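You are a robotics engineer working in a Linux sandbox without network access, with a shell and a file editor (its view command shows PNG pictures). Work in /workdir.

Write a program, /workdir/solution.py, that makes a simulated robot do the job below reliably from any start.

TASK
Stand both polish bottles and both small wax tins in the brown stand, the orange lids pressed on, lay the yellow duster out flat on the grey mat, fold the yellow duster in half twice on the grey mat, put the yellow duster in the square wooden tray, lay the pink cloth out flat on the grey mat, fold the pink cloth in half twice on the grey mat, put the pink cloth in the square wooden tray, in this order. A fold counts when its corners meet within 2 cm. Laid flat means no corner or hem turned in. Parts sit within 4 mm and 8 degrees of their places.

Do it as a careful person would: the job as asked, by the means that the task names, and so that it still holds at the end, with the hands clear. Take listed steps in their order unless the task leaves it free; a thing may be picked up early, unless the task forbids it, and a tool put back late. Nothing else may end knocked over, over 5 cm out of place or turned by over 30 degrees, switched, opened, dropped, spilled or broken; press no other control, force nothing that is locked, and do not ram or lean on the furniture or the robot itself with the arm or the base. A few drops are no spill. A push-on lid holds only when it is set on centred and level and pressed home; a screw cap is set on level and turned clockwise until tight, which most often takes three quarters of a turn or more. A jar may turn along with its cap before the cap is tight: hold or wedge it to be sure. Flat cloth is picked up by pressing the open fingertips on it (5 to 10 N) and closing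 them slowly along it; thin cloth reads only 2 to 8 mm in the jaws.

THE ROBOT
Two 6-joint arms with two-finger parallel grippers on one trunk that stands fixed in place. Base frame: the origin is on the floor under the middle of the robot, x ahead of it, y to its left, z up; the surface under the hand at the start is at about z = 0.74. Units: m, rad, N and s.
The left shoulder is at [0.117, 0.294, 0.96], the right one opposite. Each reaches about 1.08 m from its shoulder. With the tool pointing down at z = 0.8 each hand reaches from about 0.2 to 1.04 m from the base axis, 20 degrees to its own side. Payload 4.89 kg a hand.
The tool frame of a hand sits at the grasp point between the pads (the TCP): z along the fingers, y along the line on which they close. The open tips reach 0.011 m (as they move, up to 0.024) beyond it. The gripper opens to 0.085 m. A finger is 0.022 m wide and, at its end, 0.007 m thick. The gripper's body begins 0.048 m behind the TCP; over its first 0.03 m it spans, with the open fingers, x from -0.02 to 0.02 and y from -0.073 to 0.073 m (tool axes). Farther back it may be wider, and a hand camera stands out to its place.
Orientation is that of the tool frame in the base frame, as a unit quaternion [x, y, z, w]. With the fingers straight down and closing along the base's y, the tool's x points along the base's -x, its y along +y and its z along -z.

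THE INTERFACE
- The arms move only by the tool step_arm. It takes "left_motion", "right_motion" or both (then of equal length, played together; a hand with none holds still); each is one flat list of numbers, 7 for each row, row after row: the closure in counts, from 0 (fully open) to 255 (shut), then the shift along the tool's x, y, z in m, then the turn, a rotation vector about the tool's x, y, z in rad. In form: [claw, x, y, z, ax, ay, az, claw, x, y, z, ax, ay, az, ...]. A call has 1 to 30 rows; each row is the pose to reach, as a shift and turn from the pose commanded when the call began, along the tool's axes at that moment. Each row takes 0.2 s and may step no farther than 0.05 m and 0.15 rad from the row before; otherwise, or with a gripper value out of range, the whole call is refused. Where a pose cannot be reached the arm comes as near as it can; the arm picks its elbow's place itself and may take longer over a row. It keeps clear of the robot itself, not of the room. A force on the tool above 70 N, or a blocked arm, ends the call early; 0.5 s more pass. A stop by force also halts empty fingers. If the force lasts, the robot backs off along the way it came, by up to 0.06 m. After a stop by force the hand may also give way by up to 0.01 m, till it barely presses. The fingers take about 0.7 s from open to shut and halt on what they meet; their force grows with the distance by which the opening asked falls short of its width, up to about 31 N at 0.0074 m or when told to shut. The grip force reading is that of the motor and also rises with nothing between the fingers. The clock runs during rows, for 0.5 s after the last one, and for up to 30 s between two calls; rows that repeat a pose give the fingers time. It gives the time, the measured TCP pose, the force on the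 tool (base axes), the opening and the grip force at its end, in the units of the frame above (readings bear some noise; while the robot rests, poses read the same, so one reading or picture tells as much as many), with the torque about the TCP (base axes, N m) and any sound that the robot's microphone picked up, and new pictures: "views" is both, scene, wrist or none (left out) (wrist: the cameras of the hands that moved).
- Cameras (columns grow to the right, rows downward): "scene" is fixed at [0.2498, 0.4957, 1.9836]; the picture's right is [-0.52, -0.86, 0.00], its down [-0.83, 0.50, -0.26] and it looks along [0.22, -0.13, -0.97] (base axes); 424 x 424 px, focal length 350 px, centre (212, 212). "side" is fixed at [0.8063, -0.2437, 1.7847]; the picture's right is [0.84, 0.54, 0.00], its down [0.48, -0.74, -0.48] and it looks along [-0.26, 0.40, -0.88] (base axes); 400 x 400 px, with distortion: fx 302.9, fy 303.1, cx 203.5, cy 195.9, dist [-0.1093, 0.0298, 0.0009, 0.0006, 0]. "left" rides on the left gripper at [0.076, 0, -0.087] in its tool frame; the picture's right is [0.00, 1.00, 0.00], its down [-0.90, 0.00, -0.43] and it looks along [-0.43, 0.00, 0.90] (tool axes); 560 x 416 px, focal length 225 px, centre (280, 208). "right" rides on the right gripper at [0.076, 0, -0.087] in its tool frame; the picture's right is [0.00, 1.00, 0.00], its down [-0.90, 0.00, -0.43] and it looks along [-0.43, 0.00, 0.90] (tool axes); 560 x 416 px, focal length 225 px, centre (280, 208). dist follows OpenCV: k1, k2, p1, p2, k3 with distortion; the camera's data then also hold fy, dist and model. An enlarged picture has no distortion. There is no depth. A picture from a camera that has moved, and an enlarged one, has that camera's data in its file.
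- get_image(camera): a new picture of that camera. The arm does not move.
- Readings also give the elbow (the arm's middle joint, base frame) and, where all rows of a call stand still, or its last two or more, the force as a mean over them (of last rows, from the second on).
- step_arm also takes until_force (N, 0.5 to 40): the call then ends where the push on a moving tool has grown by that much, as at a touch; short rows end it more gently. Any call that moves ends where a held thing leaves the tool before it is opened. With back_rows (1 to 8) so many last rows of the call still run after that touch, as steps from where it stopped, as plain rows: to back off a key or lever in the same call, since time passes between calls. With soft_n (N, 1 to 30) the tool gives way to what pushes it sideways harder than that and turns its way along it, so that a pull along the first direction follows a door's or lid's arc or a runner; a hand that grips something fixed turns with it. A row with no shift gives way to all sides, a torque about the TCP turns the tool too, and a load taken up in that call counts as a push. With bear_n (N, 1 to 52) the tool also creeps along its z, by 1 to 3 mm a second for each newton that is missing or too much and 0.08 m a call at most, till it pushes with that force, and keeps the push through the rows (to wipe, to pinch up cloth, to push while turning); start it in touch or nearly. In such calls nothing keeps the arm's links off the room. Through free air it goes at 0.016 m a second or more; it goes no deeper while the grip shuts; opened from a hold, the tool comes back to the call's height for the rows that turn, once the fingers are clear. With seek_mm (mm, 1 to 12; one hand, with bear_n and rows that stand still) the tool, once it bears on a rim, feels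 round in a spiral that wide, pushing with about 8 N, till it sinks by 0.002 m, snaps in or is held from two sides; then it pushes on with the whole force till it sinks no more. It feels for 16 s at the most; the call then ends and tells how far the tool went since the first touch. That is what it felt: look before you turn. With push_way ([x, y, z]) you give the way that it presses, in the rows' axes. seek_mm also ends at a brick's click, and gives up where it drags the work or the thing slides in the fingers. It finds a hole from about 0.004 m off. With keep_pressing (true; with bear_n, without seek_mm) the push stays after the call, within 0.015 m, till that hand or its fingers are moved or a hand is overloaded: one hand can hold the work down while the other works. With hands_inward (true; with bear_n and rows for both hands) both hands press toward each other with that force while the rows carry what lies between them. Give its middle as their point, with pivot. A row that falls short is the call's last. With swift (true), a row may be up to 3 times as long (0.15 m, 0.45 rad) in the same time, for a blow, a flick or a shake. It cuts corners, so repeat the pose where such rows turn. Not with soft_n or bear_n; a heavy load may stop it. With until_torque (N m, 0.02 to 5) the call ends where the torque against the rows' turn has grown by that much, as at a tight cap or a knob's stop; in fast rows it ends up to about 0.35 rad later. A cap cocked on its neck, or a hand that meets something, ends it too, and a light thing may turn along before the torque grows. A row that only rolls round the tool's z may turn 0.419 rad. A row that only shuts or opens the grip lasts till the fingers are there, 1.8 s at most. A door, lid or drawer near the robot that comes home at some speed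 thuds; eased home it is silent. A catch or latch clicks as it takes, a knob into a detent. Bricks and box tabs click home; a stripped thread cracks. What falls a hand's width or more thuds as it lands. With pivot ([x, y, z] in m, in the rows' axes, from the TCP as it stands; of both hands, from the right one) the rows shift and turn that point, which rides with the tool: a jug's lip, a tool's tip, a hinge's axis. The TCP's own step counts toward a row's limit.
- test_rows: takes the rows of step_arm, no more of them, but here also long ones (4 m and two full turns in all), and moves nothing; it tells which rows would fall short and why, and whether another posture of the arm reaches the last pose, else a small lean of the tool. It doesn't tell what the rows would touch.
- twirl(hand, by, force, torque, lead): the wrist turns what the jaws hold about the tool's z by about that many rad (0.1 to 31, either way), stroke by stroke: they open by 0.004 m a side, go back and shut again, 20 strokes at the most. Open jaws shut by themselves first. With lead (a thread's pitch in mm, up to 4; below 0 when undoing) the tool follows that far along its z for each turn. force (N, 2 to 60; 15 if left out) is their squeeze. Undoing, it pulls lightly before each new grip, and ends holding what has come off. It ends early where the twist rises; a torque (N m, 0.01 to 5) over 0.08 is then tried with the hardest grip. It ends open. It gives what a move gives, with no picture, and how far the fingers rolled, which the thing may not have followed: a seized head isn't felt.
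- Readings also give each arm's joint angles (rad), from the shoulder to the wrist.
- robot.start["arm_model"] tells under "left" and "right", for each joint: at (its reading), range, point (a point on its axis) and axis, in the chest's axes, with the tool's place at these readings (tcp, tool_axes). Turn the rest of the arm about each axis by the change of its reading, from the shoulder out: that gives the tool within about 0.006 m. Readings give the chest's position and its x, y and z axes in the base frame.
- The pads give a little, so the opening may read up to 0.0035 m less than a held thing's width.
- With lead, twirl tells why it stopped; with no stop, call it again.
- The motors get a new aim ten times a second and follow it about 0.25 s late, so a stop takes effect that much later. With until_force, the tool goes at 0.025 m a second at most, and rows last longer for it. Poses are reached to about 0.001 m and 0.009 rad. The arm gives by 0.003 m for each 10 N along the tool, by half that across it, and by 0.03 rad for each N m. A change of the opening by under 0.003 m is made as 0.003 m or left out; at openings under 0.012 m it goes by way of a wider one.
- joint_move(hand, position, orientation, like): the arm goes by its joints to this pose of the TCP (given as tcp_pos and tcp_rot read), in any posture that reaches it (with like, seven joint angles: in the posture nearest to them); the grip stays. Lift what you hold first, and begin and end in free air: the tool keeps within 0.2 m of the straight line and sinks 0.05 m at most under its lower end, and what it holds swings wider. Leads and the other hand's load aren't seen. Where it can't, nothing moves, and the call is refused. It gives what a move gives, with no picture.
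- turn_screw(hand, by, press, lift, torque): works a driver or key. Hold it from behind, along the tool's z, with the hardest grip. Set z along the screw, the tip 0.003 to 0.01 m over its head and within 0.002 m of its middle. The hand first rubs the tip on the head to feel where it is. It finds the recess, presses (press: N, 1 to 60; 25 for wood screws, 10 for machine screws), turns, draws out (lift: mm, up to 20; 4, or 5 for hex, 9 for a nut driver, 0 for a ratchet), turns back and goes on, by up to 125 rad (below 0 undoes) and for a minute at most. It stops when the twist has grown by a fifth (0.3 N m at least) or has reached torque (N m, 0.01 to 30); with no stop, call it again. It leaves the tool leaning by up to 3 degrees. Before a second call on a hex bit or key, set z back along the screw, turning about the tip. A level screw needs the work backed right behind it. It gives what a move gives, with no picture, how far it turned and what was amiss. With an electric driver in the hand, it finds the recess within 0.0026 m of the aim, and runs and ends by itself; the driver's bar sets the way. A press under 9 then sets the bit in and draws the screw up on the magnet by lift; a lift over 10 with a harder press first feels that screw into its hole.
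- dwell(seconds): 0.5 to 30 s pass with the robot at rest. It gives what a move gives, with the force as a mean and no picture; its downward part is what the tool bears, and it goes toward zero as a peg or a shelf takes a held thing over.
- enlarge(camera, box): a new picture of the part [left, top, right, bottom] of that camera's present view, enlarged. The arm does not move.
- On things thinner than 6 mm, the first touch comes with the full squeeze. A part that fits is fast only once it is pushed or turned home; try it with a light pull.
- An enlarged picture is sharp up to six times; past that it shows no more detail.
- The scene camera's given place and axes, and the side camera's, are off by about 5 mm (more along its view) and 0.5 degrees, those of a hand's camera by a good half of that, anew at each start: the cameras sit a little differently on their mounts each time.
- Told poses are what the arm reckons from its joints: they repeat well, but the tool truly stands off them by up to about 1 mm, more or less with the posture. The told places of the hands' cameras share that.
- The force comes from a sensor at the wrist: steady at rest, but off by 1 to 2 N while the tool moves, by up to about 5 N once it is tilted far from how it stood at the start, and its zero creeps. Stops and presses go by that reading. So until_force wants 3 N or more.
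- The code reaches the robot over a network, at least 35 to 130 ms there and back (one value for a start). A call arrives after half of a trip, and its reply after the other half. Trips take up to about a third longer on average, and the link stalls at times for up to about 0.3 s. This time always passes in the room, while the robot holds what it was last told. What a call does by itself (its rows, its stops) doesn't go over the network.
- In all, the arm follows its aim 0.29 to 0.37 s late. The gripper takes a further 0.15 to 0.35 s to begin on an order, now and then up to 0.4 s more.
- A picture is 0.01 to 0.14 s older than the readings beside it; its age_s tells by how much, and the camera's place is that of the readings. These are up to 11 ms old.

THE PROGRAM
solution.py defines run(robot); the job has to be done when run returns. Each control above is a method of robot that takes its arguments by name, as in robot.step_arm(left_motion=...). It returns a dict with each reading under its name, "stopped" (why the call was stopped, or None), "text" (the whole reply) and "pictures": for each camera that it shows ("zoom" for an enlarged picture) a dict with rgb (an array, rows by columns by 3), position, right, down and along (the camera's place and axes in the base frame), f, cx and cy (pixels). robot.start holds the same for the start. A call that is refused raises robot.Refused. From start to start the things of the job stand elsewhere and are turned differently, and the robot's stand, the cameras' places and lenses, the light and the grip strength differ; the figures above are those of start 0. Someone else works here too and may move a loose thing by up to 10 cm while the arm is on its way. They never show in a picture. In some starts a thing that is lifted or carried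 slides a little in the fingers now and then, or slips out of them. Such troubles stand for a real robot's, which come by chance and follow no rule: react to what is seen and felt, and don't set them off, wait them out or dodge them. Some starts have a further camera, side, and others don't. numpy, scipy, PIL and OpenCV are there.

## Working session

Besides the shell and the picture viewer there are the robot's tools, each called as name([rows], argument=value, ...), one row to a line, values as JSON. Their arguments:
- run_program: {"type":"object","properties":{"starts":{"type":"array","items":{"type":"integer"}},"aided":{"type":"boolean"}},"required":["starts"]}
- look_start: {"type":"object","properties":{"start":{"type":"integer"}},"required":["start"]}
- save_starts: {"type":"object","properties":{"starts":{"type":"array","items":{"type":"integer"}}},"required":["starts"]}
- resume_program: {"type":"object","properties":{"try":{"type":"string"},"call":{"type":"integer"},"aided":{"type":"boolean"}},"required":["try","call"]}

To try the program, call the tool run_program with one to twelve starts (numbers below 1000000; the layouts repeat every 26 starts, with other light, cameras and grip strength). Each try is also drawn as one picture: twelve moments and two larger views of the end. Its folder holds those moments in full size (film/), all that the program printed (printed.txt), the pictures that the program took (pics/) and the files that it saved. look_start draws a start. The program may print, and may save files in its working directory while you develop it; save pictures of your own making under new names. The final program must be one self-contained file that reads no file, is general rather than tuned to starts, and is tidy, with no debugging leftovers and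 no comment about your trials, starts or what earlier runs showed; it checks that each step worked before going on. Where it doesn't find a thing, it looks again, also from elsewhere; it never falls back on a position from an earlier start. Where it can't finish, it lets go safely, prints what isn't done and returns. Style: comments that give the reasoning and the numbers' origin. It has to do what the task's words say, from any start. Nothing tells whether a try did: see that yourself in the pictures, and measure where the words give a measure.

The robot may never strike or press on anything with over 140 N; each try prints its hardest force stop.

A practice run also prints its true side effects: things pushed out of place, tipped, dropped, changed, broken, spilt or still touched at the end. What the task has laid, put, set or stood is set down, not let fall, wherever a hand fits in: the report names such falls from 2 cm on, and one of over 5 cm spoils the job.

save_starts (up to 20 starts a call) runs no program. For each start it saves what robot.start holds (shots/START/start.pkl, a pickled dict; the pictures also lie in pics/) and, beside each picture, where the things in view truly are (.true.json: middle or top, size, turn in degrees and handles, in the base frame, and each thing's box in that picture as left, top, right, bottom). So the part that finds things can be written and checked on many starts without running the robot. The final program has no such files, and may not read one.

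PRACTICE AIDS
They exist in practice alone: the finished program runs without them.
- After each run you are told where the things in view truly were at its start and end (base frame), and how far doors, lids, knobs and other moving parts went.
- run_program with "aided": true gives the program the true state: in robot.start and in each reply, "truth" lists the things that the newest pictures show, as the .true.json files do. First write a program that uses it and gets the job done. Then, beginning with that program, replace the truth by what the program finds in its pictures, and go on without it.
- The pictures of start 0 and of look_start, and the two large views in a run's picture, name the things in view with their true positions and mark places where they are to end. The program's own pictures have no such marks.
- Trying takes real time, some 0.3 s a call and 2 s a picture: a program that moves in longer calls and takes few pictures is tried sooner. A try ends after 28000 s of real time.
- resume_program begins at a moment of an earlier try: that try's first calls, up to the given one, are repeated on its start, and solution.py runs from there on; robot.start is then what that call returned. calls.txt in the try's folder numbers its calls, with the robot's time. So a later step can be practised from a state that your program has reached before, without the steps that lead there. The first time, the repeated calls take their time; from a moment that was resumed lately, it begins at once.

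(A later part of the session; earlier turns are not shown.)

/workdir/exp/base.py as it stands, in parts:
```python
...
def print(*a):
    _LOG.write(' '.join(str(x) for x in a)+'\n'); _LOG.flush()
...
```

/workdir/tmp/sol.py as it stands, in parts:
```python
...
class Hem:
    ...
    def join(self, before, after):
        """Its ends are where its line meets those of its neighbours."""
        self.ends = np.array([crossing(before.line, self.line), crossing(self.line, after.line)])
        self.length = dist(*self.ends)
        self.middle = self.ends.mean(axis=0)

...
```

run_program(starts=[130,132,133,134,135,137,138,139,148,149,153,157], aided=true)

```text
start 130: the program ran to its end; ended at 703 s after 378 calls; force stops 0; side effects: none; picture: runs/063_start130/film.png
truly, at the start (base frame, m): small wax tin middle [0.389, 0.098, 0.758], turned -119.0 degrees; polish bottle middle [0.403, 0.02, 0.783], turned -70.0 degrees; small wax tin middle [0.46, -0.109, 0.758], turned 14.0 degrees; polish bottle middle [0.405, -0.044, 0.783], turned 100.0 degrees; orange tin lid middle [0.504, -0.019, 0.747], turned 24.0 degrees; orange tin lid middle [0.488, 0.121, 0.747], turned 47.0 degrees; yellow duster middle [0.484, 0.774, 0.757], its own corners [[0.518, 0.657, 0.745], [0.52, 0.746, 0.741], [0.417, 0.857, 0.769], [0.557, 0.741, 0.741]], 23% lying open; grey mat top [0.605, 0.405, 0.742], turned -90.0 degrees; cloth tray top [0.791, -0.004, 0.747], turned -91.0 degrees; pink cloth middle [0.738, 0.828, 0.761], its own corners [[0.747, 0.925, 0.741], [0.729, 0.854, 0.741], [0.682, 0.793, 0.783], [0.725, 0.887, 0.741]], 23% lying open; brown polish stand middle [0.59, -0.006, 0.755], turned -90.0 degrees; square wooden tray middle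 [0.791, -0.004, 0.757], turned -91.0 degrees
truly, at the end (base frame, m): small wax tin middle [0.389, 0.098, 0.758], turned -119.0 degrees; polish bottle middle [0.403, 0.02, 0.783], turned -70.0 degrees; small wax tin middle [0.46, -0.109, 0.758], turned 14.0 degrees; polish bottle middle [0.405, -0.044, 0.783], turned 100.0 degrees; orange tin lid middle [0.504, -0.019, 0.747], turned 24.0 degrees; orange tin lid middle [0.488, 0.121, 0.747], turned 47.0 degrees; yellow duster middle [0.633, 0.383, 0.745], its own corners [[0.487, 0.241, 0.747], [0.485, 0.528, 0.756], [0.755, 0.386, 0.744], [0.788, 0.273, 0.743]], 81% lying open; grey mat top [0.605, 0.405, 0.742], turned -90.0 degrees; cloth tray top [0.791, -0.004, 0.747], turned -91.0 degrees; pink cloth middle [0.738, 0.828, 0.761], its own corners [[0.747, 0.925, 0.741], [0.729, 0.854, 0.741], [0.682, 0.793, 0.783], [0.725, 0.887, 0.741]], 23% lying open; square wooden tray middle [0.791, -0.004, 0.757], turned -91.0 degrees; brown polish stand middle [0.59, -0.006, 0.755], turned -90.0 degrees
Not done: skipped
Not done: the yellow duster is not laid flat

start 132: the program ran to its end; ended at 724 s after 389 calls; force stops 0; side effects: none; picture: runs/063_start132/film.png
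truly, at the start (base frame, m): small wax tin middle [0.302, -0.018, 0.758], turned -65.0 degrees; polish bottle middle [0.431, 0.201, 0.783], turned 89.0 degrees; small wax tin middle [0.421, -0.043, 0.758], turned 47.0 degrees; polish bottle middle [0.447, 0.033, 0.783], turned 118.0 degrees; orange tin lid middle [0.355, 0.215, 0.747], turned -59.0 degrees; orange tin lid middle [0.371, 0.124, 0.747], turned 146.0 degrees; yellow duster middle [0.408, 0.911, 0.761], its own corners [[0.447, 0.8, 0.747], [0.44, 0.892, 0.741], [0.396, 1.058, 0.753], [0.431, 0.835, 0.768]], 24% lying open; grey mat top [0.555, 0.505, 0.742], turned -90.0 degrees; cloth tray top [0.736, 0.096, 0.747], turned -96.0 degrees; pink cloth middle [0.63, 0.925, 0.757], its own corners [[0.614, 1.04, 0.741], [0.61, 0.925, 0.741], [0.638, 0.772, 0.741], [0.559, 0.98, 0.746]], 32% lying open; brown polish stand middle [0.54, 0.094, 0.755], turned -90.0 degrees; orange t-shirt middle [0.505, -0.244, 0.752], its own corners (two of the hem, then the upper outer ends) [[0.311, -0.241, 0.745], [0.307, -0.254, 0.765], [0.459, -0.326, 0.759], [0.454, -0.164, 0.759]], the middle of its top edge [0.615, -0.258, 0.759], 37% lying open; square wooden tray middle [0.736, 0.096, 0.757], turned -96.0 degrees
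truly, at the end (base frame, m): small wax tin middle [0.302, -0.018, 0.758], turned -65.0 degrees; polish bottle middle [0.431, 0.201, 0.783], turned 89.0 degrees; small wax tin middle [0.421, -0.043, 0.758], turned 47.0 degrees; polish bottle middle [0.447, 0.033, 0.783], turned 118.0 degrees; orange tin lid middle [0.355, 0.215, 0.747], turned -59.0 degrees; orange tin lid middle [0.371, 0.124, 0.747], turned 146.0 degrees; yellow duster middle [0.587, 0.443, 0.745], its own corners [[0.455, 0.528, 0.743], [0.408, 0.341, 0.755], [0.71, 0.273, 0.746], [0.741, 0.549, 0.752]], 86% lying open; grey mat top [0.555, 0.505, 0.742], turned -90.0 degrees; cloth tray top [0.736, 0.096, 0.747], turned -96.0 degrees; pink cloth middle [0.63, 0.925, 0.757], its own corners [[0.614, 1.04, 0.741], [0.61, 0.925, 0.741], [0.638, 0.772, 0.741], [0.559, 0.98, 0.746]], 32% lying open; brown polish stand middle [0.54, 0.094, 0.755], turned -90.0 degrees; square wooden tray middle [0.736, 0.096, 0.757], turned -96.0 degrees; orange t-shirt middle [0.505, -0.244, 0.752], its own corners (two of the hem, then the upper outer ends) [[0.311, -0.241, 0.745], [0.307, -0.254, 0.765], [0.459, -0.326, 0.759], [0.454, -0.164, 0.759]], the middle of its top edge [0.615, -0.258, 0.759], 37% lying open
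Not done: skipped
Not done: the yellow duster is not laid flat

start 133: the program ran to its end; ended at 752 s after 402 calls; force stops 0; side effects: duster is still touched; picture: runs/063_start133/film.png
truly, at the start (base frame, m): small wax tin middle [0.399, -0.076, 0.758], turned 14.0 degrees; polish bottle middle [0.44, -0.148, 0.783], turned -51.0 degrees; small wax tin middle [0.496, -0.044, 0.758], turned -74.0 degrees; polish bottle middle [0.378, 0.015, 0.783], turned -159.0 degrees; orange tin lid middle [0.344, -0.177, 0.747], turned -64.0 degrees; orange tin lid middle [0.494, 0.054, 0.747], turned -16.0 degrees; yellow duster middle [0.465, 0.808, 0.759], its own corners [[0.449, 0.692, 0.742], [0.496, 0.772, 0.741], [0.451, 0.917, 0.759], [0.423, 0.727, 0.76]], 19% lying open; grey mat top [0.605, 0.355, 0.742], turned -90.0 degrees; cloth tray top [0.776, -0.075, 0.747], turned -86.0 degrees; pink cloth middle [0.734, 0.73, 0.763], its own corners [[0.707, 0.823, 0.741], [0.712, 0.777, 0.741], [0.723, 0.674, 0.783], [0.68, 0.757, 0.741]], 24% lying open; brown polish stand middle [0.59, -0.056, 0.755], turned -90.0 degrees; square wooden tray middle [0.776, -0.075, 0.757], turned -86.0 degrees
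truly, at the end (base frame, m): small wax tin middle [0.399, -0.076, 0.758], turned 14.0 degrees; polish bottle middle [0.44, -0.148, 0.783], turned -51.0 degrees; small wax tin middle [0.496, -0.044, 0.758], turned -74.0 degrees; polish bottle middle [0.378, 0.015, 0.783], turned -159.0 degrees; orange tin lid middle [0.344, -0.177, 0.747], turned -64.0 degrees; orange tin lid middle [0.494, 0.054, 0.747], turned -16.0 degrees; yellow duster middle [0.557, 0.332, 0.757], its own corners [[0.4, 0.202, 0.752], [0.416, 0.461, 0.83], [0.698, 0.481, 0.756], [0.712, 0.188, 0.75]], 90% lying open; grey mat top [0.605, 0.355, 0.742], turned -90.0 degrees; cloth tray top [0.776, -0.075, 0.747], turned -86.0 degrees; pink cloth middle [0.734, 0.73, 0.763], its own corners [[0.707, 0.823, 0.741], [0.712, 0.777, 0.741], [0.723, 0.674, 0.783], [0.68, 0.757, 0.741]], 24% lying open; brown polish stand middle [0.59, -0.056, 0.755], turned -90.0 degrees; square wooden tray middle [0.776, -0.075, 0.757], turned -86.0 degrees; orange t-shirt middle [0.555, -0.394, 0.752], its own corners (two of the hem, then the upper outer ends) [[0.361, -0.391, 0.745], [0.357, -0.404, 0.765], [0.509, -0.476, 0.759], [0.504, -0.314, 0.759]], the middle of its top edge [0.665, -0.408, 0.759], 37% lying open
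Not done: skipped
Not done: the yellow duster is not laid flat

start 134: the program ran to its end; ended at 1042 s after 660 calls; force stops 0; side effects: none; picture: runs/063_start134/film.png
truly, at the start (base frame, m): small wax tin middle [0.603, -0.519, 0.758], turned -146.0 degrees; polish bottle middle [0.615, -0.437, 0.783], turned -141.0 degrees; small wax tin middle [0.684, -0.509, 0.758], turned 162.0 degrees; polish bottle middle [0.767, -0.455, 0.783], turned 123.0 degrees; orange tin lid middle [0.61, -0.313, 0.747], turned 65.0 degrees; orange tin lid middle [0.751, -0.331, 0.747], turned 87.0 degrees; yellow duster middle [0.75, 0.447, 0.761], its own corners [[0.77, 0.332, 0.741], [0.776, 0.414, 0.741], [0.716, 0.541, 0.757], [0.744, 0.373, 0.752]], 19% lying open; grey mat top [0.855, 0.005, 0.742], turned -90.0 degrees; cloth tray top [1.027, -0.394, 0.747], turned -89.0 degrees; pink cloth middle [0.995, 0.378, 0.759], its own corners [[1.006, 0.479, 0.741], [0.982, 0.394, 0.741], [0.96, 0.345, 0.783], [0.971, 0.466, 0.741]], 26% lying open
truly, at the end (base frame, m): small wax tin middle [0.603, -0.519, 0.758], turned -146.0 degrees; polish bottle middle [0.615, -0.437, 0.783], turned -141.0 degrees; small wax tin middle [0.684, -0.509, 0.758], turned 162.0 degrees; polish bottle middle [0.767, -0.455, 0.783], turned 123.0 degrees; orange tin lid middle [0.61, -0.313, 0.747], turned 65.0 degrees; orange tin lid middle [0.751, -0.331, 0.747], turned 87.0 degrees; yellow duster middle [0.975, -0.125, 0.748], its own corners [[1.054, -0.056, 0.743], [1.033, -0.052, 0.762], [1.041, -0.071, 0.747], [1.043, -0.042, 0.743]], 27% lying open; grey mat top [0.855, 0.005, 0.742], turned -90.0 degrees; cloth tray top [1.027, -0.394,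 0.747], turned -89.0 degrees; pink cloth middle [0.995, 0.378, 0.759], its own corners [[1.006, 0.479, 0.741], [0.982, 0.394, 0.741], [0.96, 0.345, 0.783], [0.971, 0.466, 0.741]], 26% lying open; brown polish stand middle [0.84, -0.406, 0.755], turned -90.0 degrees; square wooden tray middle [1.027, -0.394, 0.757], turned -89.0 degrees
Not done: skipped
Not done: the yellow duster is not in the tray

start 135: the program ran to its end; ended at 702 s after 374 calls; force stops 0; side effects: none; picture: runs/063_start135/film.png
truly, at the start (base frame, m): small wax tin middle [0.473, -0.028, 0.758], turned -100.0 degrees; polish bottle middle [0.4, -0.1, 0.783], turned 48.0 degrees; small wax tin middle [0.545, -0.06, 0.758], turned 179.0 degrees; polish bottle middle [0.56, 0.097, 0.783], turned -22.0 degrees; orange tin lid middle [0.454, 0.053, 0.747], turned 118.0 degrees; orange tin lid middle [0.41, 0.143, 0.748], turned 135.0 degrees; yellow duster middle [0.46, 0.831, 0.759], its own corners [[0.511, 0.729, 0.741], [0.498, 0.805, 0.741], [0.404, 0.932, 0.741], [0.489, 0.766, 0.761]], 21% lying open; grey mat top [0.655, 0.405, 0.742], turned -90.0 degrees; cloth tray top [0.85, -0.008, 0.747], turned -93.0 degrees; pink cloth middle [0.705, 0.827, 0.764], its own corners [[0.726, 0.934, 0.741], [0.7, 0.858, 0.741], [0.686, 0.785, 0.778], [0.681, 0.873, 0.741]], 23% lying open; brown polish stand middle [0.64, -0.006, 0.755], turned -90.0 degrees
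truly, at the end (base frame, m): small wax tin middle [0.473, -0.028, 0.758], turned -100.0 degrees; polish bottle middle [0.4, -0.1, 0.783], turned 48.0 degrees; small wax tin middle [0.545, -0.06, 0.758], turned 179.0 degrees; polish bottle middle [0.56, 0.097, 0.783], turned -22.0 degrees; orange tin lid middle [0.454, 0.053, 0.747], turned 118.0 degrees; orange tin lid middle [0.41, 0.143, 0.748], turned 135.0 degrees; yellow duster middle [0.869, 0.262, 0.749], its own corners [[0.808, 0.338, 0.762], [0.804, 0.324, 0.756], [0.828, 0.336, 0.743], [0.801, 0.353, 0.743]], 27% lying open; grey mat top [0.655, 0.405, 0.742], turned -90.0 degrees; cloth tray top [0.85, -0.008, 0.747], turned -93.0 degrees; pink cloth middle [0.705, 0.827, 0.764], its own corners [[0.726, 0.934, 0.741], [0.7, 0.858, 0.741], [0.686, 0.785, 0.778], [0.681, 0.873, 0.741]], 23% lying open; square wooden tray middle [0.85, -0.008, 0.757], turned -93.0 degrees; brown polish stand middle [0.64, -0.006, 0.755], turned -90.0 degrees; orange t-shirt middle [0.605, -0.344, 0.752], its own corners (two of the hem, then the upper outer ends) [[0.411, -0.341, 0.745], [0.407, -0.354, 0.765], [0.559, -0.426, 0.759], [0.554, -0.264, 0.759]], the middle of its top edge [0.715, -0.358, 0.759], 37% lying open
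Not done: skipped
Not done: the yellow duster is not in the tray

start 137: the program ran to its end; ended at 666 s after 347 calls; force stops 0; side effects: none; picture: runs/063_start137/film.png
truly, at the start (base frame, m): small wax tin middle [0.45, -0.382, 0.758], turned -83.0 degrees; polish bottle middle [0.452, -0.454, 0.783], turned -134.0 degrees; small wax tin middle [0.537, -0.423, 0.758], turned -38.0 degrees; polish bottle middle [0.537, -0.301, 0.783], turned 8.0 degrees; orange tin lid middle [0.409, -0.283, 0.747], turned 174.0 degrees; orange tin lid middle [0.506, -0.524, 0.747], turned -77.0 degrees; yellow duster middle [0.509, 0.414, 0.761], its own corners [[0.48, 0.311, 0.741], [0.542, 0.38, 0.741], [0.491, 0.513, 0.774], [0.463, 0.331, 0.741]], 18% lying open; grey mat top [0.655, 0.005, 0.742], turned -90.0 degrees; cloth tray top [0.836, -0.401, 0.747], turned -89.0 degrees; pink cloth middle [0.767, 0.444, 0.759], its own corners [[0.737, 0.523, 0.741], [0.754, 0.45, 0.741], [0.733, 0.389, 0.78], [0.72, 0.513, 0.741]], 24% lying open; brown polish stand middle [0.64, -0.406, 0.755], turned -90.0 degrees; square wooden tray middle [0.836, -0.401, 0.757], turned -89.0 degrees
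truly, at the end (base frame, m): small wax tin middle [0.45, -0.382, 0.758], turned -83.0 degrees; polish bottle middle [0.452, -0.454, 0.783], turned -134.0 degrees; small wax tin middle [0.537, -0.423, 0.758], turned -38.0 degrees; polish bottle middle [0.537, -0.301, 0.783], turned 8.0 degrees; orange tin lid middle [0.409, -0.283, 0.747], turned 174.0 degrees; orange tin lid middle [0.506, -0.524, 0.747], turned -77.0 degrees; yellow duster middle [0.837, -0.42, 0.752], its own corners [[0.794, -0.364, 0.753], [0.749, -0.358, 0.748], [0.757, -0.341, 0.748], [0.769, -0.361, 0.753]], 28% lying open; grey mat top [0.655, 0.005, 0.742], turned -90.0 degrees; cloth tray top [0.836, -0.401, 0.747], turned -89.0 degrees; pink cloth middle [0.777, -0.014, 0.745], its own corners [[0.784, -0.175, 0.743], [0.6, -0.001, 0.743], [0.824, 0.198, 0.743], [0.798, -0.034, 0.743]], 83% lying open; square wooden tray middle [0.836, -0.401, 0.757], turned -89.0 degrees; brown polish stand middle [0.64, -0.406, 0.755], turned -90.0 degrees
Not done: skipped
Not done: the pink cloth is not laid flat

start 138: the program ran to its end; ended at 736 s after 389 calls; force stops 0; side effects: none; picture: runs/063_start138/film.png
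truly, at the start (base frame, m): small wax tin middle [0.393, 0.035, 0.758], turned -5.0 degrees; polish bottle middle [0.549, -0.029, 0.783], turned -20.0 degrees; small wax tin middle [0.386, -0.09, 0.758], turned -70.0 degrees; polish bottle middle [0.484, 0.051, 0.783], turned 161.0 degrees; orange tin lid middle [0.512, -0.115, 0.747], turned -13.0 degrees; orange tin lid middle [0.477, 0.132, 0.747], turned 77.0 degrees; yellow duster middle [0.46, 0.867, 0.761], its own corners [[0.52, 0.774, 0.741], [0.507, 0.841, 0.741], [0.416, 0.956, 0.741], [0.473, 0.787, 0.75]], 19% lying open; grey mat top [0.655, 0.455, 0.742], turned -90.0 degrees; cloth tray top [0.851, 0.037, 0.747], turned -89.0 degrees; pink cloth middle [0.723, 0.864, 0.757], its own corners [[0.745, 0.963, 0.741], [0.733, 0.902, 0.741], [0.655, 0.858, 0.749], [0.709, 0.965, 0.742]], 28% lying open; brown polish stand middle [0.64, 0.044, 0.755], turned -90.0 degrees; square wooden tray middle [0.851, 0.037, 0.757], turned -89.0 degrees
truly, at the end (base frame, m): small wax tin middle [0.393, 0.035, 0.758], turned -5.0 degrees; polish bottle middle [0.549, -0.029, 0.783], turned -20.0 degrees; small wax tin middle [0.386, -0.09, 0.758], turned -70.0 degrees; polish bottle middle [0.484, 0.051, 0.783], turned 161.0 degrees; orange tin lid middle [0.512, -0.115, 0.747], turned -13.0 degrees; orange tin lid middle [0.477, 0.132, 0.747], turned 77.0 degrees; yellow duster middle [0.843, 0.308, 0.747], its own corners [[0.758, 0.363, 0.743], [0.78, 0.379, 0.756], [0.772, 0.381, 0.75], [0.763, 0.376, 0.745]], 26% lying open; grey mat top [0.655, 0.455, 0.742], turned -90.0 degrees; cloth tray top [0.851, 0.037, 0.747], turned -89.0 degrees; pink cloth middle [0.723, 0.864, 0.757], its own corners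 [[0.745, 0.963, 0.741], [0.733, 0.902, 0.741], [0.655, 0.858, 0.749], [0.709, 0.965, 0.742]], 28% lying open; square wooden tray middle [0.851, 0.037, 0.757], turned -89.0 degrees; brown polish stand middle [0.64, 0.044, 0.755], turned -90.0 degrees; orange t-shirt middle [0.605, -0.294, 0.752], its own corners (two of the hem, then the upper outer ends) [[0.411, -0.291, 0.745], [0.407, -0.304, 0.765], [0.559, -0.376, 0.759], [0.554, -0.214, 0.759]], the middle of its top edge [0.715, -0.308, 0.759], 37% lying open
Not done: skipped
Not done: the yellow duster is not in the tray

start 139: the program ran to its end; ended at 649 s after 335 calls; force stops 0; side effects: none; picture: runs/063_start139/film.png
truly, at the start (base frame, m): small wax tin middle [0.36, 0.072, 0.758], turned 33.0 degrees; polish bottle middle [0.481, 0.022, 0.783], turned -169.0 degrees; small wax tin middle [0.563, 0.095, 0.758], turned -160.0 degrees; polish bottle middle [0.541, -0.034, 0.783], turned -99.0 degrees; orange tin lid middle [0.469, 0.096, 0.747], turned 127.0 degrees; orange tin lid middle [0.432, -0.102, 0.747], turned 65.0 degrees; yellow duster middle [0.475, 0.861, 0.761], its own corners [[0.472, 0.739, 0.743], [0.523, 0.826, 0.741], [0.427, 0.95, 0.755], [0.488, 0.778, 0.763]], 19% lying open; grey mat top [0.655, 0.405, 0.742], turned -90.0 degrees; cloth tray top [0.831, -0.023, 0.747], turned -90.0 degrees; pink cloth middle [0.726, 0.82, 0.763], its own corners [[0.723, 0.935, 0.751], [0.726, 0.842, 0.741], [0.691, 0.797, 0.767], [0.702, 0.894, 0.742]], 24% lying open; brown polish stand middle [0.64, -0.006, 0.755], turned -90.0 degrees; square wooden tray middle [0.831, -0.023, 0.757], turned -90.0 degrees
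truly, at the end (base frame, m): small wax tin middle [0.36, 0.072, 0.758], turned 33.0 degrees; polish bottle middle [0.481, 0.022, 0.783], turned -169.0 degrees; small wax tin middle [0.563, 0.095, 0.758], turned -160.0 degrees; polish bottle middle [0.541, -0.034, 0.783], turned -99.0 degrees; orange tin lid middle [0.469, 0.096, 0.747], turned 127.0 degrees; orange tin lid middle [0.432, -0.102, 0.747], turned 65.0 degrees; yellow duster middle [0.629, 0.34, 0.744], its own corners [[0.492, 0.175, 0.749], [0.757, 0.216, 0.743], [0.762, 0.506, 0.748], [0.477, 0.474, 0.745]], 97% lying open; grey mat top [0.655, 0.405, 0.742], turned -90.0 degrees; cloth tray top [0.831, -0.023, 0.747], turned -90.0 degrees; pink cloth middle [0.726, 0.82, 0.763], its own corners [[0.723, 0.935, 0.751], [0.726, 0.842, 0.741], [0.691, 0.797, 0.767], [0.702, 0.894, 0.742]], 24% lying open; brown polish stand middle [0.64, -0.006, 0.755], turned -90.0 degrees; square wooden tray middle [0.831, -0.023, 0.757], turned -90.0 degrees; orange t-shirt middle [0.605, -0.344, 0.752], its own corners (two of the hem, then the upper outer ends) [[0.411, -0.341, 0.745], [0.407, -0.354, 0.765], [0.559, -0.426, 0.759], [0.554, -0.264, 0.759]], the middle of its top edge [0.715, -0.358, 0.759], 37% lying open
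Not done: skipped
Not done: the yellow duster is not laid flat

start 148: the program ran to its end; ended at 729 s after 413 calls; force stops 0; side effects: none; picture: runs/063_start148/film.png
truly, at the start (base frame, m): small wax tin middle [0.496, -0.166, 0.758], turned 7.0 degrees; polish bottle middle [0.589, -0.111, 0.783], turned -119.0 degrees; small wax tin middle [0.612, 0.012, 0.758], turned -80.0 degrees; polish bottle middle [0.545, 0.015, 0.783], turned 46.0 degrees; orange tin lid middle [0.591, 0.088, 0.748], turned 171.0 degrees; orange tin lid middle [0.466, -0.049, 0.747], turned 78.0 degrees; yellow duster middle [0.565, 0.773, 0.762], its own corners [[0.572, 0.663, 0.749], [0.6, 0.751, 0.741], [0.549, 0.862, 0.777], [0.548, 0.691, 0.759]], 18% lying open; grey mat top [0.705, 0.355, 0.742], turned -90.0 degrees; cloth tray top [0.886, -0.06, 0.747], turned -95.0 degrees; pink cloth middle [0.769, 0.784, 0.757], its own corners [[0.785, 0.863, 0.741], [0.773, 0.782, 0.741], [0.705, 0.761, 0.777], [0.73, 0.875, 0.744]], 28% lying open; brown polish stand middle [0.69, -0.056, 0.755], turned -90.0 degrees
truly, at the end (base frame, m): small wax tin middle [0.496, -0.166, 0.758], turned 7.0 degrees; polish bottle middle [0.589, -0.111, 0.783], turned -119.0 degrees; small wax tin middle [0.612, 0.012, 0.758], turned -80.0 degrees; polish bottle middle [0.545, 0.015, 0.783], turned 46.0 degrees; orange tin lid middle [0.593, 0.083, 0.748], turned 166.0 degrees; orange tin lid middle [0.466, -0.049, 0.747], turned 78.0 degrees; yellow duster middle [0.645, 0.388, 0.744], its own corners [[0.482, 0.519, 0.745], [0.503, 0.245, 0.757], [0.811, 0.251, 0.75], [0.789, 0.542, 0.743]], 98% lying open; grey mat top [0.705, 0.355, 0.742],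 turned -90.0 degrees; cloth tray top [0.886, -0.06, 0.747], turned -95.0 degrees; pink cloth middle [0.769, 0.784, 0.757], its own corners [[0.785, 0.863, 0.741], [0.773, 0.782, 0.741], [0.705, 0.761, 0.777], [0.73, 0.875, 0.744]], 28% lying open; brown polish stand middle [0.69, -0.056, 0.755], turned -90.0 degrees; square wooden tray middle [0.886, -0.06, 0.757], turned -95.0 degrees; orange t-shirt middle [0.655, -0.394, 0.752], its own corners (two of the hem, then the upper outer ends) [[0.461, -0.391, 0.745], [0.457, -0.404, 0.765], [0.609, -0.476, 0.759], [0.604, -0.314, 0.759]], the middle of its top edge [0.765, -0.408, 0.759], 37% lying open
Not done: skipped
Not done: the yellow duster is not laid flat

start 149: the program ran to its end; ended at 653 s after 356 calls; force stops 0; side effects: none; picture: runs/063_start149/film.png
truly, at the start (base frame, m): small wax tin middle [0.307, -0.107, 0.758], turned 38.0 degrees; polish bottle middle [0.353, -0.181, 0.783], turned 8.0 degrees; small wax tin middle [0.303, -0.025, 0.758], turned -10.0 degrees; polish bottle middle [0.387, -0.011, 0.783], turned -155.0 degrees; orange tin lid middle [0.255, 0.054, 0.747], turned -82.0 degrees; orange tin lid middle [0.355, 0.065, 0.747], turned -6.0 degrees; yellow duster middle [0.377, 0.779, 0.766], its own corners [[0.436, 0.68, 0.741], [0.425, 0.749, 0.741], [0.299, 0.865, 0.741], [0.407, 0.735, 0.772]], 17% lying open; grey mat top [0.505, 0.355, 0.742], turned -90.0 degrees; cloth tray top [0.687, -0.065, 0.747], turned -93.0 degrees; pink cloth middle [0.626, 0.805, 0.758], its own corners [[0.598, 0.891, 0.741], [0.598, 0.831, 0.741], [0.648, 0.649, 0.763], [0.551, 0.865, 0.742]], 30% lying open; brown polish stand middle [0.49, -0.056, 0.755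], turned -90.0 degrees; square wooden tray middle [0.687, -0.065, 0.757], turned -93.0 degrees
truly, at the end (base frame, m): small wax tin middle [0.307, -0.107, 0.758], turned 38.0 degrees; polish bottle middle [0.353, -0.181, 0.783], turned 8.0 degrees; small wax tin middle [0.303, -0.025, 0.758], turned -10.0 degrees; polish bottle middle [0.387, -0.011, 0.783], turned -155.0 degrees; orange tin lid middle [0.255, 0.054, 0.747], turned -82.0 degrees; orange tin lid middle [0.355, 0.065, 0.747], turned -6.0 degrees; yellow duster middle [0.474, 0.287, 0.745], its own corners [[0.317, 0.427, 0.747], [0.323, 0.155, 0.744], [0.587, 0.154, 0.743], [0.622, 0.413, 0.756]], 94% lying open; grey mat top [0.505, 0.355, 0.742], turned -90.0 degrees; cloth tray top [0.687, -0.065, 0.747], turned -93.0 degrees; pink cloth middle [0.626, 0.805, 0.758], its own corners [[0.598, 0.891, 0.741], [0.598, 0.831, 0.741], [0.648, 0.649, 0.763], [0.551, 0.865, 0.742]], 30% lying open; brown polish stand middle [0.49, -0.056, 0.755], turned -90.0 degrees
Not done: skipped
Not done: the yellow duster is not laid flat

start 153: the program ran to its end; ended at 712 s after 393 calls; force stops 0; side effects: none; picture: runs/063_start153/film.png
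truly, at the start (base frame, m): small wax tin middle [0.543, -0.519, 0.758], turned -15.0 degrees; polish bottle middle [0.432, -0.474, 0.783], turned -84.0 degrees; small wax tin middle [0.519, -0.347, 0.758], turned 102.0 degrees; polish bottle middle [0.611, -0.454, 0.783], turned 12.0 degrees; orange tin lid middle [0.436, -0.389, 0.747], turned -170.0 degrees; orange tin lid middle [0.481, -0.258, 0.747], turned -164.0 degrees; yellow duster middle [0.558, 0.522, 0.758], its own corners [[0.612, 0.409, 0.748], [0.603, 0.505, 0.741], [0.487, 0.594, 0.763], [0.57, 0.444, 0.753]], 18% lying open; grey mat top [0.705, 0.055, 0.742], turned -90.0 degrees; cloth tray top [0.9, -0.344, 0.747], turned -91.0 degrees; pink cloth middle [0.799, 0.434, 0.761], its own corners [[0.854, 0.52, 0.741], [0.811, 0.45, 0.741], [0.776, 0.403, 0.782], [0.764, 0.533, 0.742]], 28% lying open; brown polish stand middle [0.69, -0.356, 0.755], turned -90.0 degrees
truly, at the end (base frame, m): small wax tin middle [0.543, -0.519, 0.758], turned -15.0 degrees; polish bottle middle [0.432, -0.474, 0.783], turned -84.0 degrees; small wax tin middle [0.519, -0.347, 0.758], turned 102.0 degrees; polish bottle middle [0.611, -0.454, 0.783], turned 12.0 degrees; orange tin lid middle [0.436, -0.389, 0.747], turned -170.0 degrees; orange tin lid middle [0.481, -0.258, 0.747], turned -164.0 degrees; yellow duster middle [0.627, 0.187, 0.751], its own corners [[0.693, 0.259, 0.766], [0.568, 0.048, 0.768], [0.66, 0.08, 0.752], [0.709, 0.229, 0.748]], 37% lying open; grey mat top [0.705, 0.055, 0.742], turned -90.0 degrees; cloth tray top [0.9, -0.344, 0.747], turned -91.0 degrees; pink cloth middle [0.799, 0.434, 0.761], its own corners [[0.854, 0.52, 0.741], [0.811, 0.45, 0.741], [0.776, 0.403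, 0.782], [0.764, 0.533, 0.742]], 28% lying open; brown polish stand middle [0.69, -0.356, 0.755], turned -90.0 degrees; square wooden tray middle [0.9, -0.344, 0.757], turned -91.0 degrees; orange t-shirt middle [0.655, -0.694, 0.752], its own corners (two of the hem, then the upper outer ends) [[0.461, -0.691, 0.745], [0.457, -0.704, 0.765], [0.609, -0.776, 0.759], [0.604, -0.614, 0.759]], the middle of its top edge [0.765, -0.708, 0.759], 37% lying open
Not done: skipped
Not done: the yellow duster is not laid flat

start 157: the program ran to its end; ended at 673 s after 351 calls; force stops 0; side effects: none; picture: runs/063_start157/film.png
truly, at the start (base frame, m): small wax tin middle [0.49, -0.154, 0.758], turned -113.0 degrees; polish bottle middle [0.591, -0.221, 0.783], turned 154.0 degrees; small wax tin middle [0.478, -0.073, 0.758], turned -165.0 degrees; polish bottle middle [0.575, -0.33, 0.783], turned -5.0 degrees; orange tin lid middle [0.567, -0.112, 0.747], turned -169.0 degrees; orange tin lid middle [0.643, -0.133, 0.747], turned -80.0 degrees; yellow duster middle [0.531, 0.687, 0.758], its own corners [[0.51, 0.57, 0.741], [0.57, 0.651, 0.741], [0.497, 0.799, 0.749], [0.545, 0.599, 0.75]], 20% lying open; grey mat top [0.755, 0.205, 0.742], turned -90.0 degrees; cloth tray top [0.936, -0.217, 0.747], turned -91.0 degrees; pink cloth middle [0.806, 0.578, 0.761], its own corners [[0.834, 0.679, 0.741], [0.806, 0.602, 0.741], [0.798, 0.528, 0.781], [0.788, 0.659, 0.742]], 24% lying open; brown polish stand middle [0.74, -0.206, 0.755], turned -90.0 degrees
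truly, at the end (base frame, m): small wax tin middle [0.49, -0.154, 0.758], turned -113.0 degrees; polish bottle middle [0.591, -0.221, 0.783], turned 154.0 degrees; small wax tin middle [0.478, -0.073, 0.758], turned -165.0 degrees; polish bottle middle [0.575, -0.33, 0.783], turned -5.0 degrees; orange tin lid middle [0.567, -0.112, 0.747], turned -169.0 degrees; orange tin lid middle [0.643, -0.133, 0.747], turned -80.0 degrees; yellow duster middle [0.91, -0.245, 0.752], its own corners [[0.83, -0.178, 0.749], [0.852, -0.2, 0.753], [0.842, -0.18, 0.755], [0.831, -0.179, 0.748]], 26% lying open; grey mat top [0.755, 0.205, 0.742], turned -90.0 degrees; cloth tray top [0.936, -0.217, 0.747], turned -91.0 degrees; pink cloth middle [0.669, 0.246, 0.744], its own corners [[0.823, 0.394, 0.747], [0.809, 0.117, 0.743], [0.513, 0.097, 0.746], [0.525, 0.384, 0.756]], 100% lying open; brown polish stand middle [0.74, -0.206, 0.755], turned -90.0 degrees; orange t-shirt middle [0.705, -0.544, 0.752], its own corners (two of the hem, then the upper outer ends) [[0.511, -0.541, 0.745], [0.507, -0.554, 0.765], [0.659, -0.626, 0.759], [0.654, -0.464, 0.759]], the middle of its top edge [0.815, -0.558, 0.759], 37% lying open; square wooden tray middle [0.936, -0.217, 0.757], turned -91.0 degrees
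Not done: skipped
Not done: the pink cloth is not laid flat
```

```bash
cd /workdir; cat > tmp/l2.py <<'EOF'
"""compact timeline of a run"""
import sys,glob,re
for d in sorted(glob.glob('runs/%s_*'%sys.argv[1])):
    if len(sys.argv)>2 and d.split('start')[1] not in sys.argv[2:]: continue
    o=[]
    for l in open(d+'/log.txt'):
        m=re.match(r'scan (\w) (\d+) \S+ \S+ area (\S+) (?:open (\S+) e1 (\S+) e2 (\S+))?',l)
        if m:
            e='' if not m[4] else '(E2 %s)'%m[6] if int(m[6])<120 else '(E1 %s)'%m[5] if int(m[5])<60 and float(m[4])<0.6 else '%d'%(float(m[4])*100)
            o.append('%s%s:%s'%(m[1],m[2],e))
        elif re.match(r'[A-Z]{3}',l):
            w=l.split()
            o.append({'PAIR':'P'+('w' if 'True' in l else '')+('f' if 'flip' in l else ''),'ONE':'O','IRON':'i','DRAG':'D','NUDGE':'N','TROUBLE':'!'+' '.join(w[1:6])+'!'}.get(w[0],w[0]))
    print(d[-3:],' '.join(o))
EOF
python3 tmp/l2.py 063
```

```text
130 PARTSFAILED CLOTH y1:23 O y2:30 P !a pinch caught too little! y3:31 Pf y4:44 P y5:78 P y6:88 D y7:93 D y8:95 D y9:95 D y10:94 i i y11:94 D y12:98 FOLD1 y13:(E1 12) SHIFT y14:(E1 22) SHIFT y15:(E1 23) FOLD2 y16:33 UNFOLD O y17:60 P FAILED
132 PARTSFAILED CLOTH y1:24 O y2:28 N y3:36 Pf y4:34 O y5:55 N y6:63 Pw y7:99 D y8:100 i y9:100 FOLD1 y10:(E1 16) FOLD2 y11:(E2 37) UNFOLD O y12:27 N y13:28 O y14:40 N y15:39 P y16:82 D y17:86 i i i i FAILED
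133 PARTSFAILED CLOTH y1:19 O y2:35 Pf y3:60 Pw y4:97 D y5:97 FOLD1 y6:(E1 13) SHIFT y7:(E1 13) SHIFT y8:(E1 15) UNFOLD O y9:(E1 51) P y10:41 P y11:96 D y12:98 D y13:98 i y14:98 Pw y15:98 D y16:99 i y17:99 Pf y18:97 D y19:98 i FAILED
134 PARTSFAILED CLOTH y1:19 O y2:28 P y3:80 D y4:96 D y5:97 D y6:98 FOLD1 y7:(E1 15) SHIFT y8:(E1 15) FOLD2 y9:(E2 29) SHIFT y10:(E2 29) !the way to the tray! y11:(E2 29) !the way to the tray! y12:(E2 29) !the way to the tray! y13:(E2 29) !the way to the tray! y14:(E2 29) !the way to the tray! y15:(E2 29) !the way to the tray! y16:(E2 29) !the way to the tray! y17:(E2 29) !the way to the tray! y18:(E2 29) !the way to the tray! y19:(E2 29) !the way to the tray! y20:(E2 29) !the way to the tray! y21:(E2 29) !the way to the tray! y22:(E2 29) !the way to the tray! y23:(E2 29) !the way to the tray! y24:(E2 29) !the way to the tray! y25:(E2 29) !the way to the tray! y26:(E2 29) !the way to the tray! y27:(E2 29) !the way to the tray! y28:(E2 29) !the way to the tray! y29:(E2 29) !the way to the tray! y30:(E2 29) !the way to the tray! y31:(E2 29) !the way to the tray! y32:(E2 29) !the way to the tray! y33:(E2 29) !the way to the tray! y34:(E2 29) !the way to the tray! y35:(E2 29) !the way to the tray! y36:(E2 29) !the way to the tray! y37:(E2 29) !the way to the tray! y38:(E2 29) !the way to the tray! y39:(E2 29) !the way to the tray! y40:(E2 29) !the way to the tray! y41:(E2 29) !the way to the tray! y42:(E2 29) !the way to the tray! y43:(E2 29) !the way to the tray! FAILED
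135 PARTSFAILED CLOTH y1:21 O y2:52 Pf y3:74 Pw y4:99 FOLD1 y5:(E1 8) FOLD2 y6:(E2 24) SHIFT y7:(E2 25) UNFOLD O y8:27 N y9:28 P y10:49 N y11:51 P y12:91 D y13:98 FOLD1 y14:(E1 34) FOLD2 y15:(E2 31) SHIFT FAILED
137 PARTSFAILED CLOTH y1:18 O y2:26 P y3:37 P y4:39 Pw y5:76 P y6:99 D y7:100 FOLD1 y8:(E1 15) FOLD2 y9:(E2 48) SHIFT y10:(E2 44) STOW y11:(E2 46) DONE CLOTH p1:24 O p2:37 P !a pinch caught too little! p3:40 P FAILED
138 PARTSFAILED CLOTH y1:19 O y2:26 N y3:25 O y4:31 Pf y5:41 N y6:40 O !a pinch caught too little! y7:42 O y8:42 P y9:84 D y10:84 i i i i y11:87 D y12:88 i i y13:97 D y14:99 N y15:99 FOLD1 y16:(E1 15) FOLD2 y17:(E2 31) SHIFT FAILED
139 PARTSFAILED CLOTH y1:19 O y2:17 O y3:37 Pf y4:82 Pw y5:97 FOLD1 y6:(E1 15) FOLD2 y7:(E2 34) SHIFT y8:(E2 35) STOW !a pinch caught too little! y9:(E2 31) STOW !a pinch caught too little! y10:(E2 29) UNFOLD O y11:50 P y12:53 P y13:96 D FAILED
148 PARTSFAILED CLOTH y1:18 O y2:(E1 48) N y3:30 P y4:42 P y5:81 D y6:98 D y7:98 FOLD1 y8:(E1 27) FOLD2 !a pinch caught too little! y9:(E1 26) FOLD2 !a pinch caught too little! y10:(E1 27) FOLD2 y11:(E2 56) UNFOLD O y12:32 P y13:90 D y14:88 i i i i y15:87 D y16:94 D y17:98 D y18:98 i FAILED
149 PARTSFAILED CLOTH y1:17 O y2:51 P y3:74 Pw y4:99 FOLD1 y5:(E1 15) UNFOLD y6:48 N y7:48 Pw y8:51 Pw y9:88 D y10:98 FOLD1 y11:(E1 9) FOLD2 y12:(E2 25) SHIFT y13:(E2 27) UNFOLD O y14:(E1 29) P FAILED
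153 PARTSFAILED CLOTH y1:18 O !a pinch caught too little! y2:18 O y3:50 P y4:90 D y5:98 FOLD1 y6:(E1 16) FOLD2 y7:(E2 102) UNFOLD O y8:41 P y9:96 D y10:97 D y11:97 D y12:98 FOLD1 y13:(E1 26) FOLD2 y14:34 UNFOLD O y15:32 Pf !a pinch caught too little! y16:31 O FAILED
157 PARTSFAILED CLOTH y1:20 O y2:34 P y3:64 Pw y4:100 FOLD1 y5:(E1 16) FOLD2 y6:(E2 33) SHIFT y7:(E2 32) STOW y8:(E2 31) DONE CLOTH p1:24 O p2:28 P p3:40 N p4:42 P p5:69 P p6:96 D p7:99 D FAILED
```

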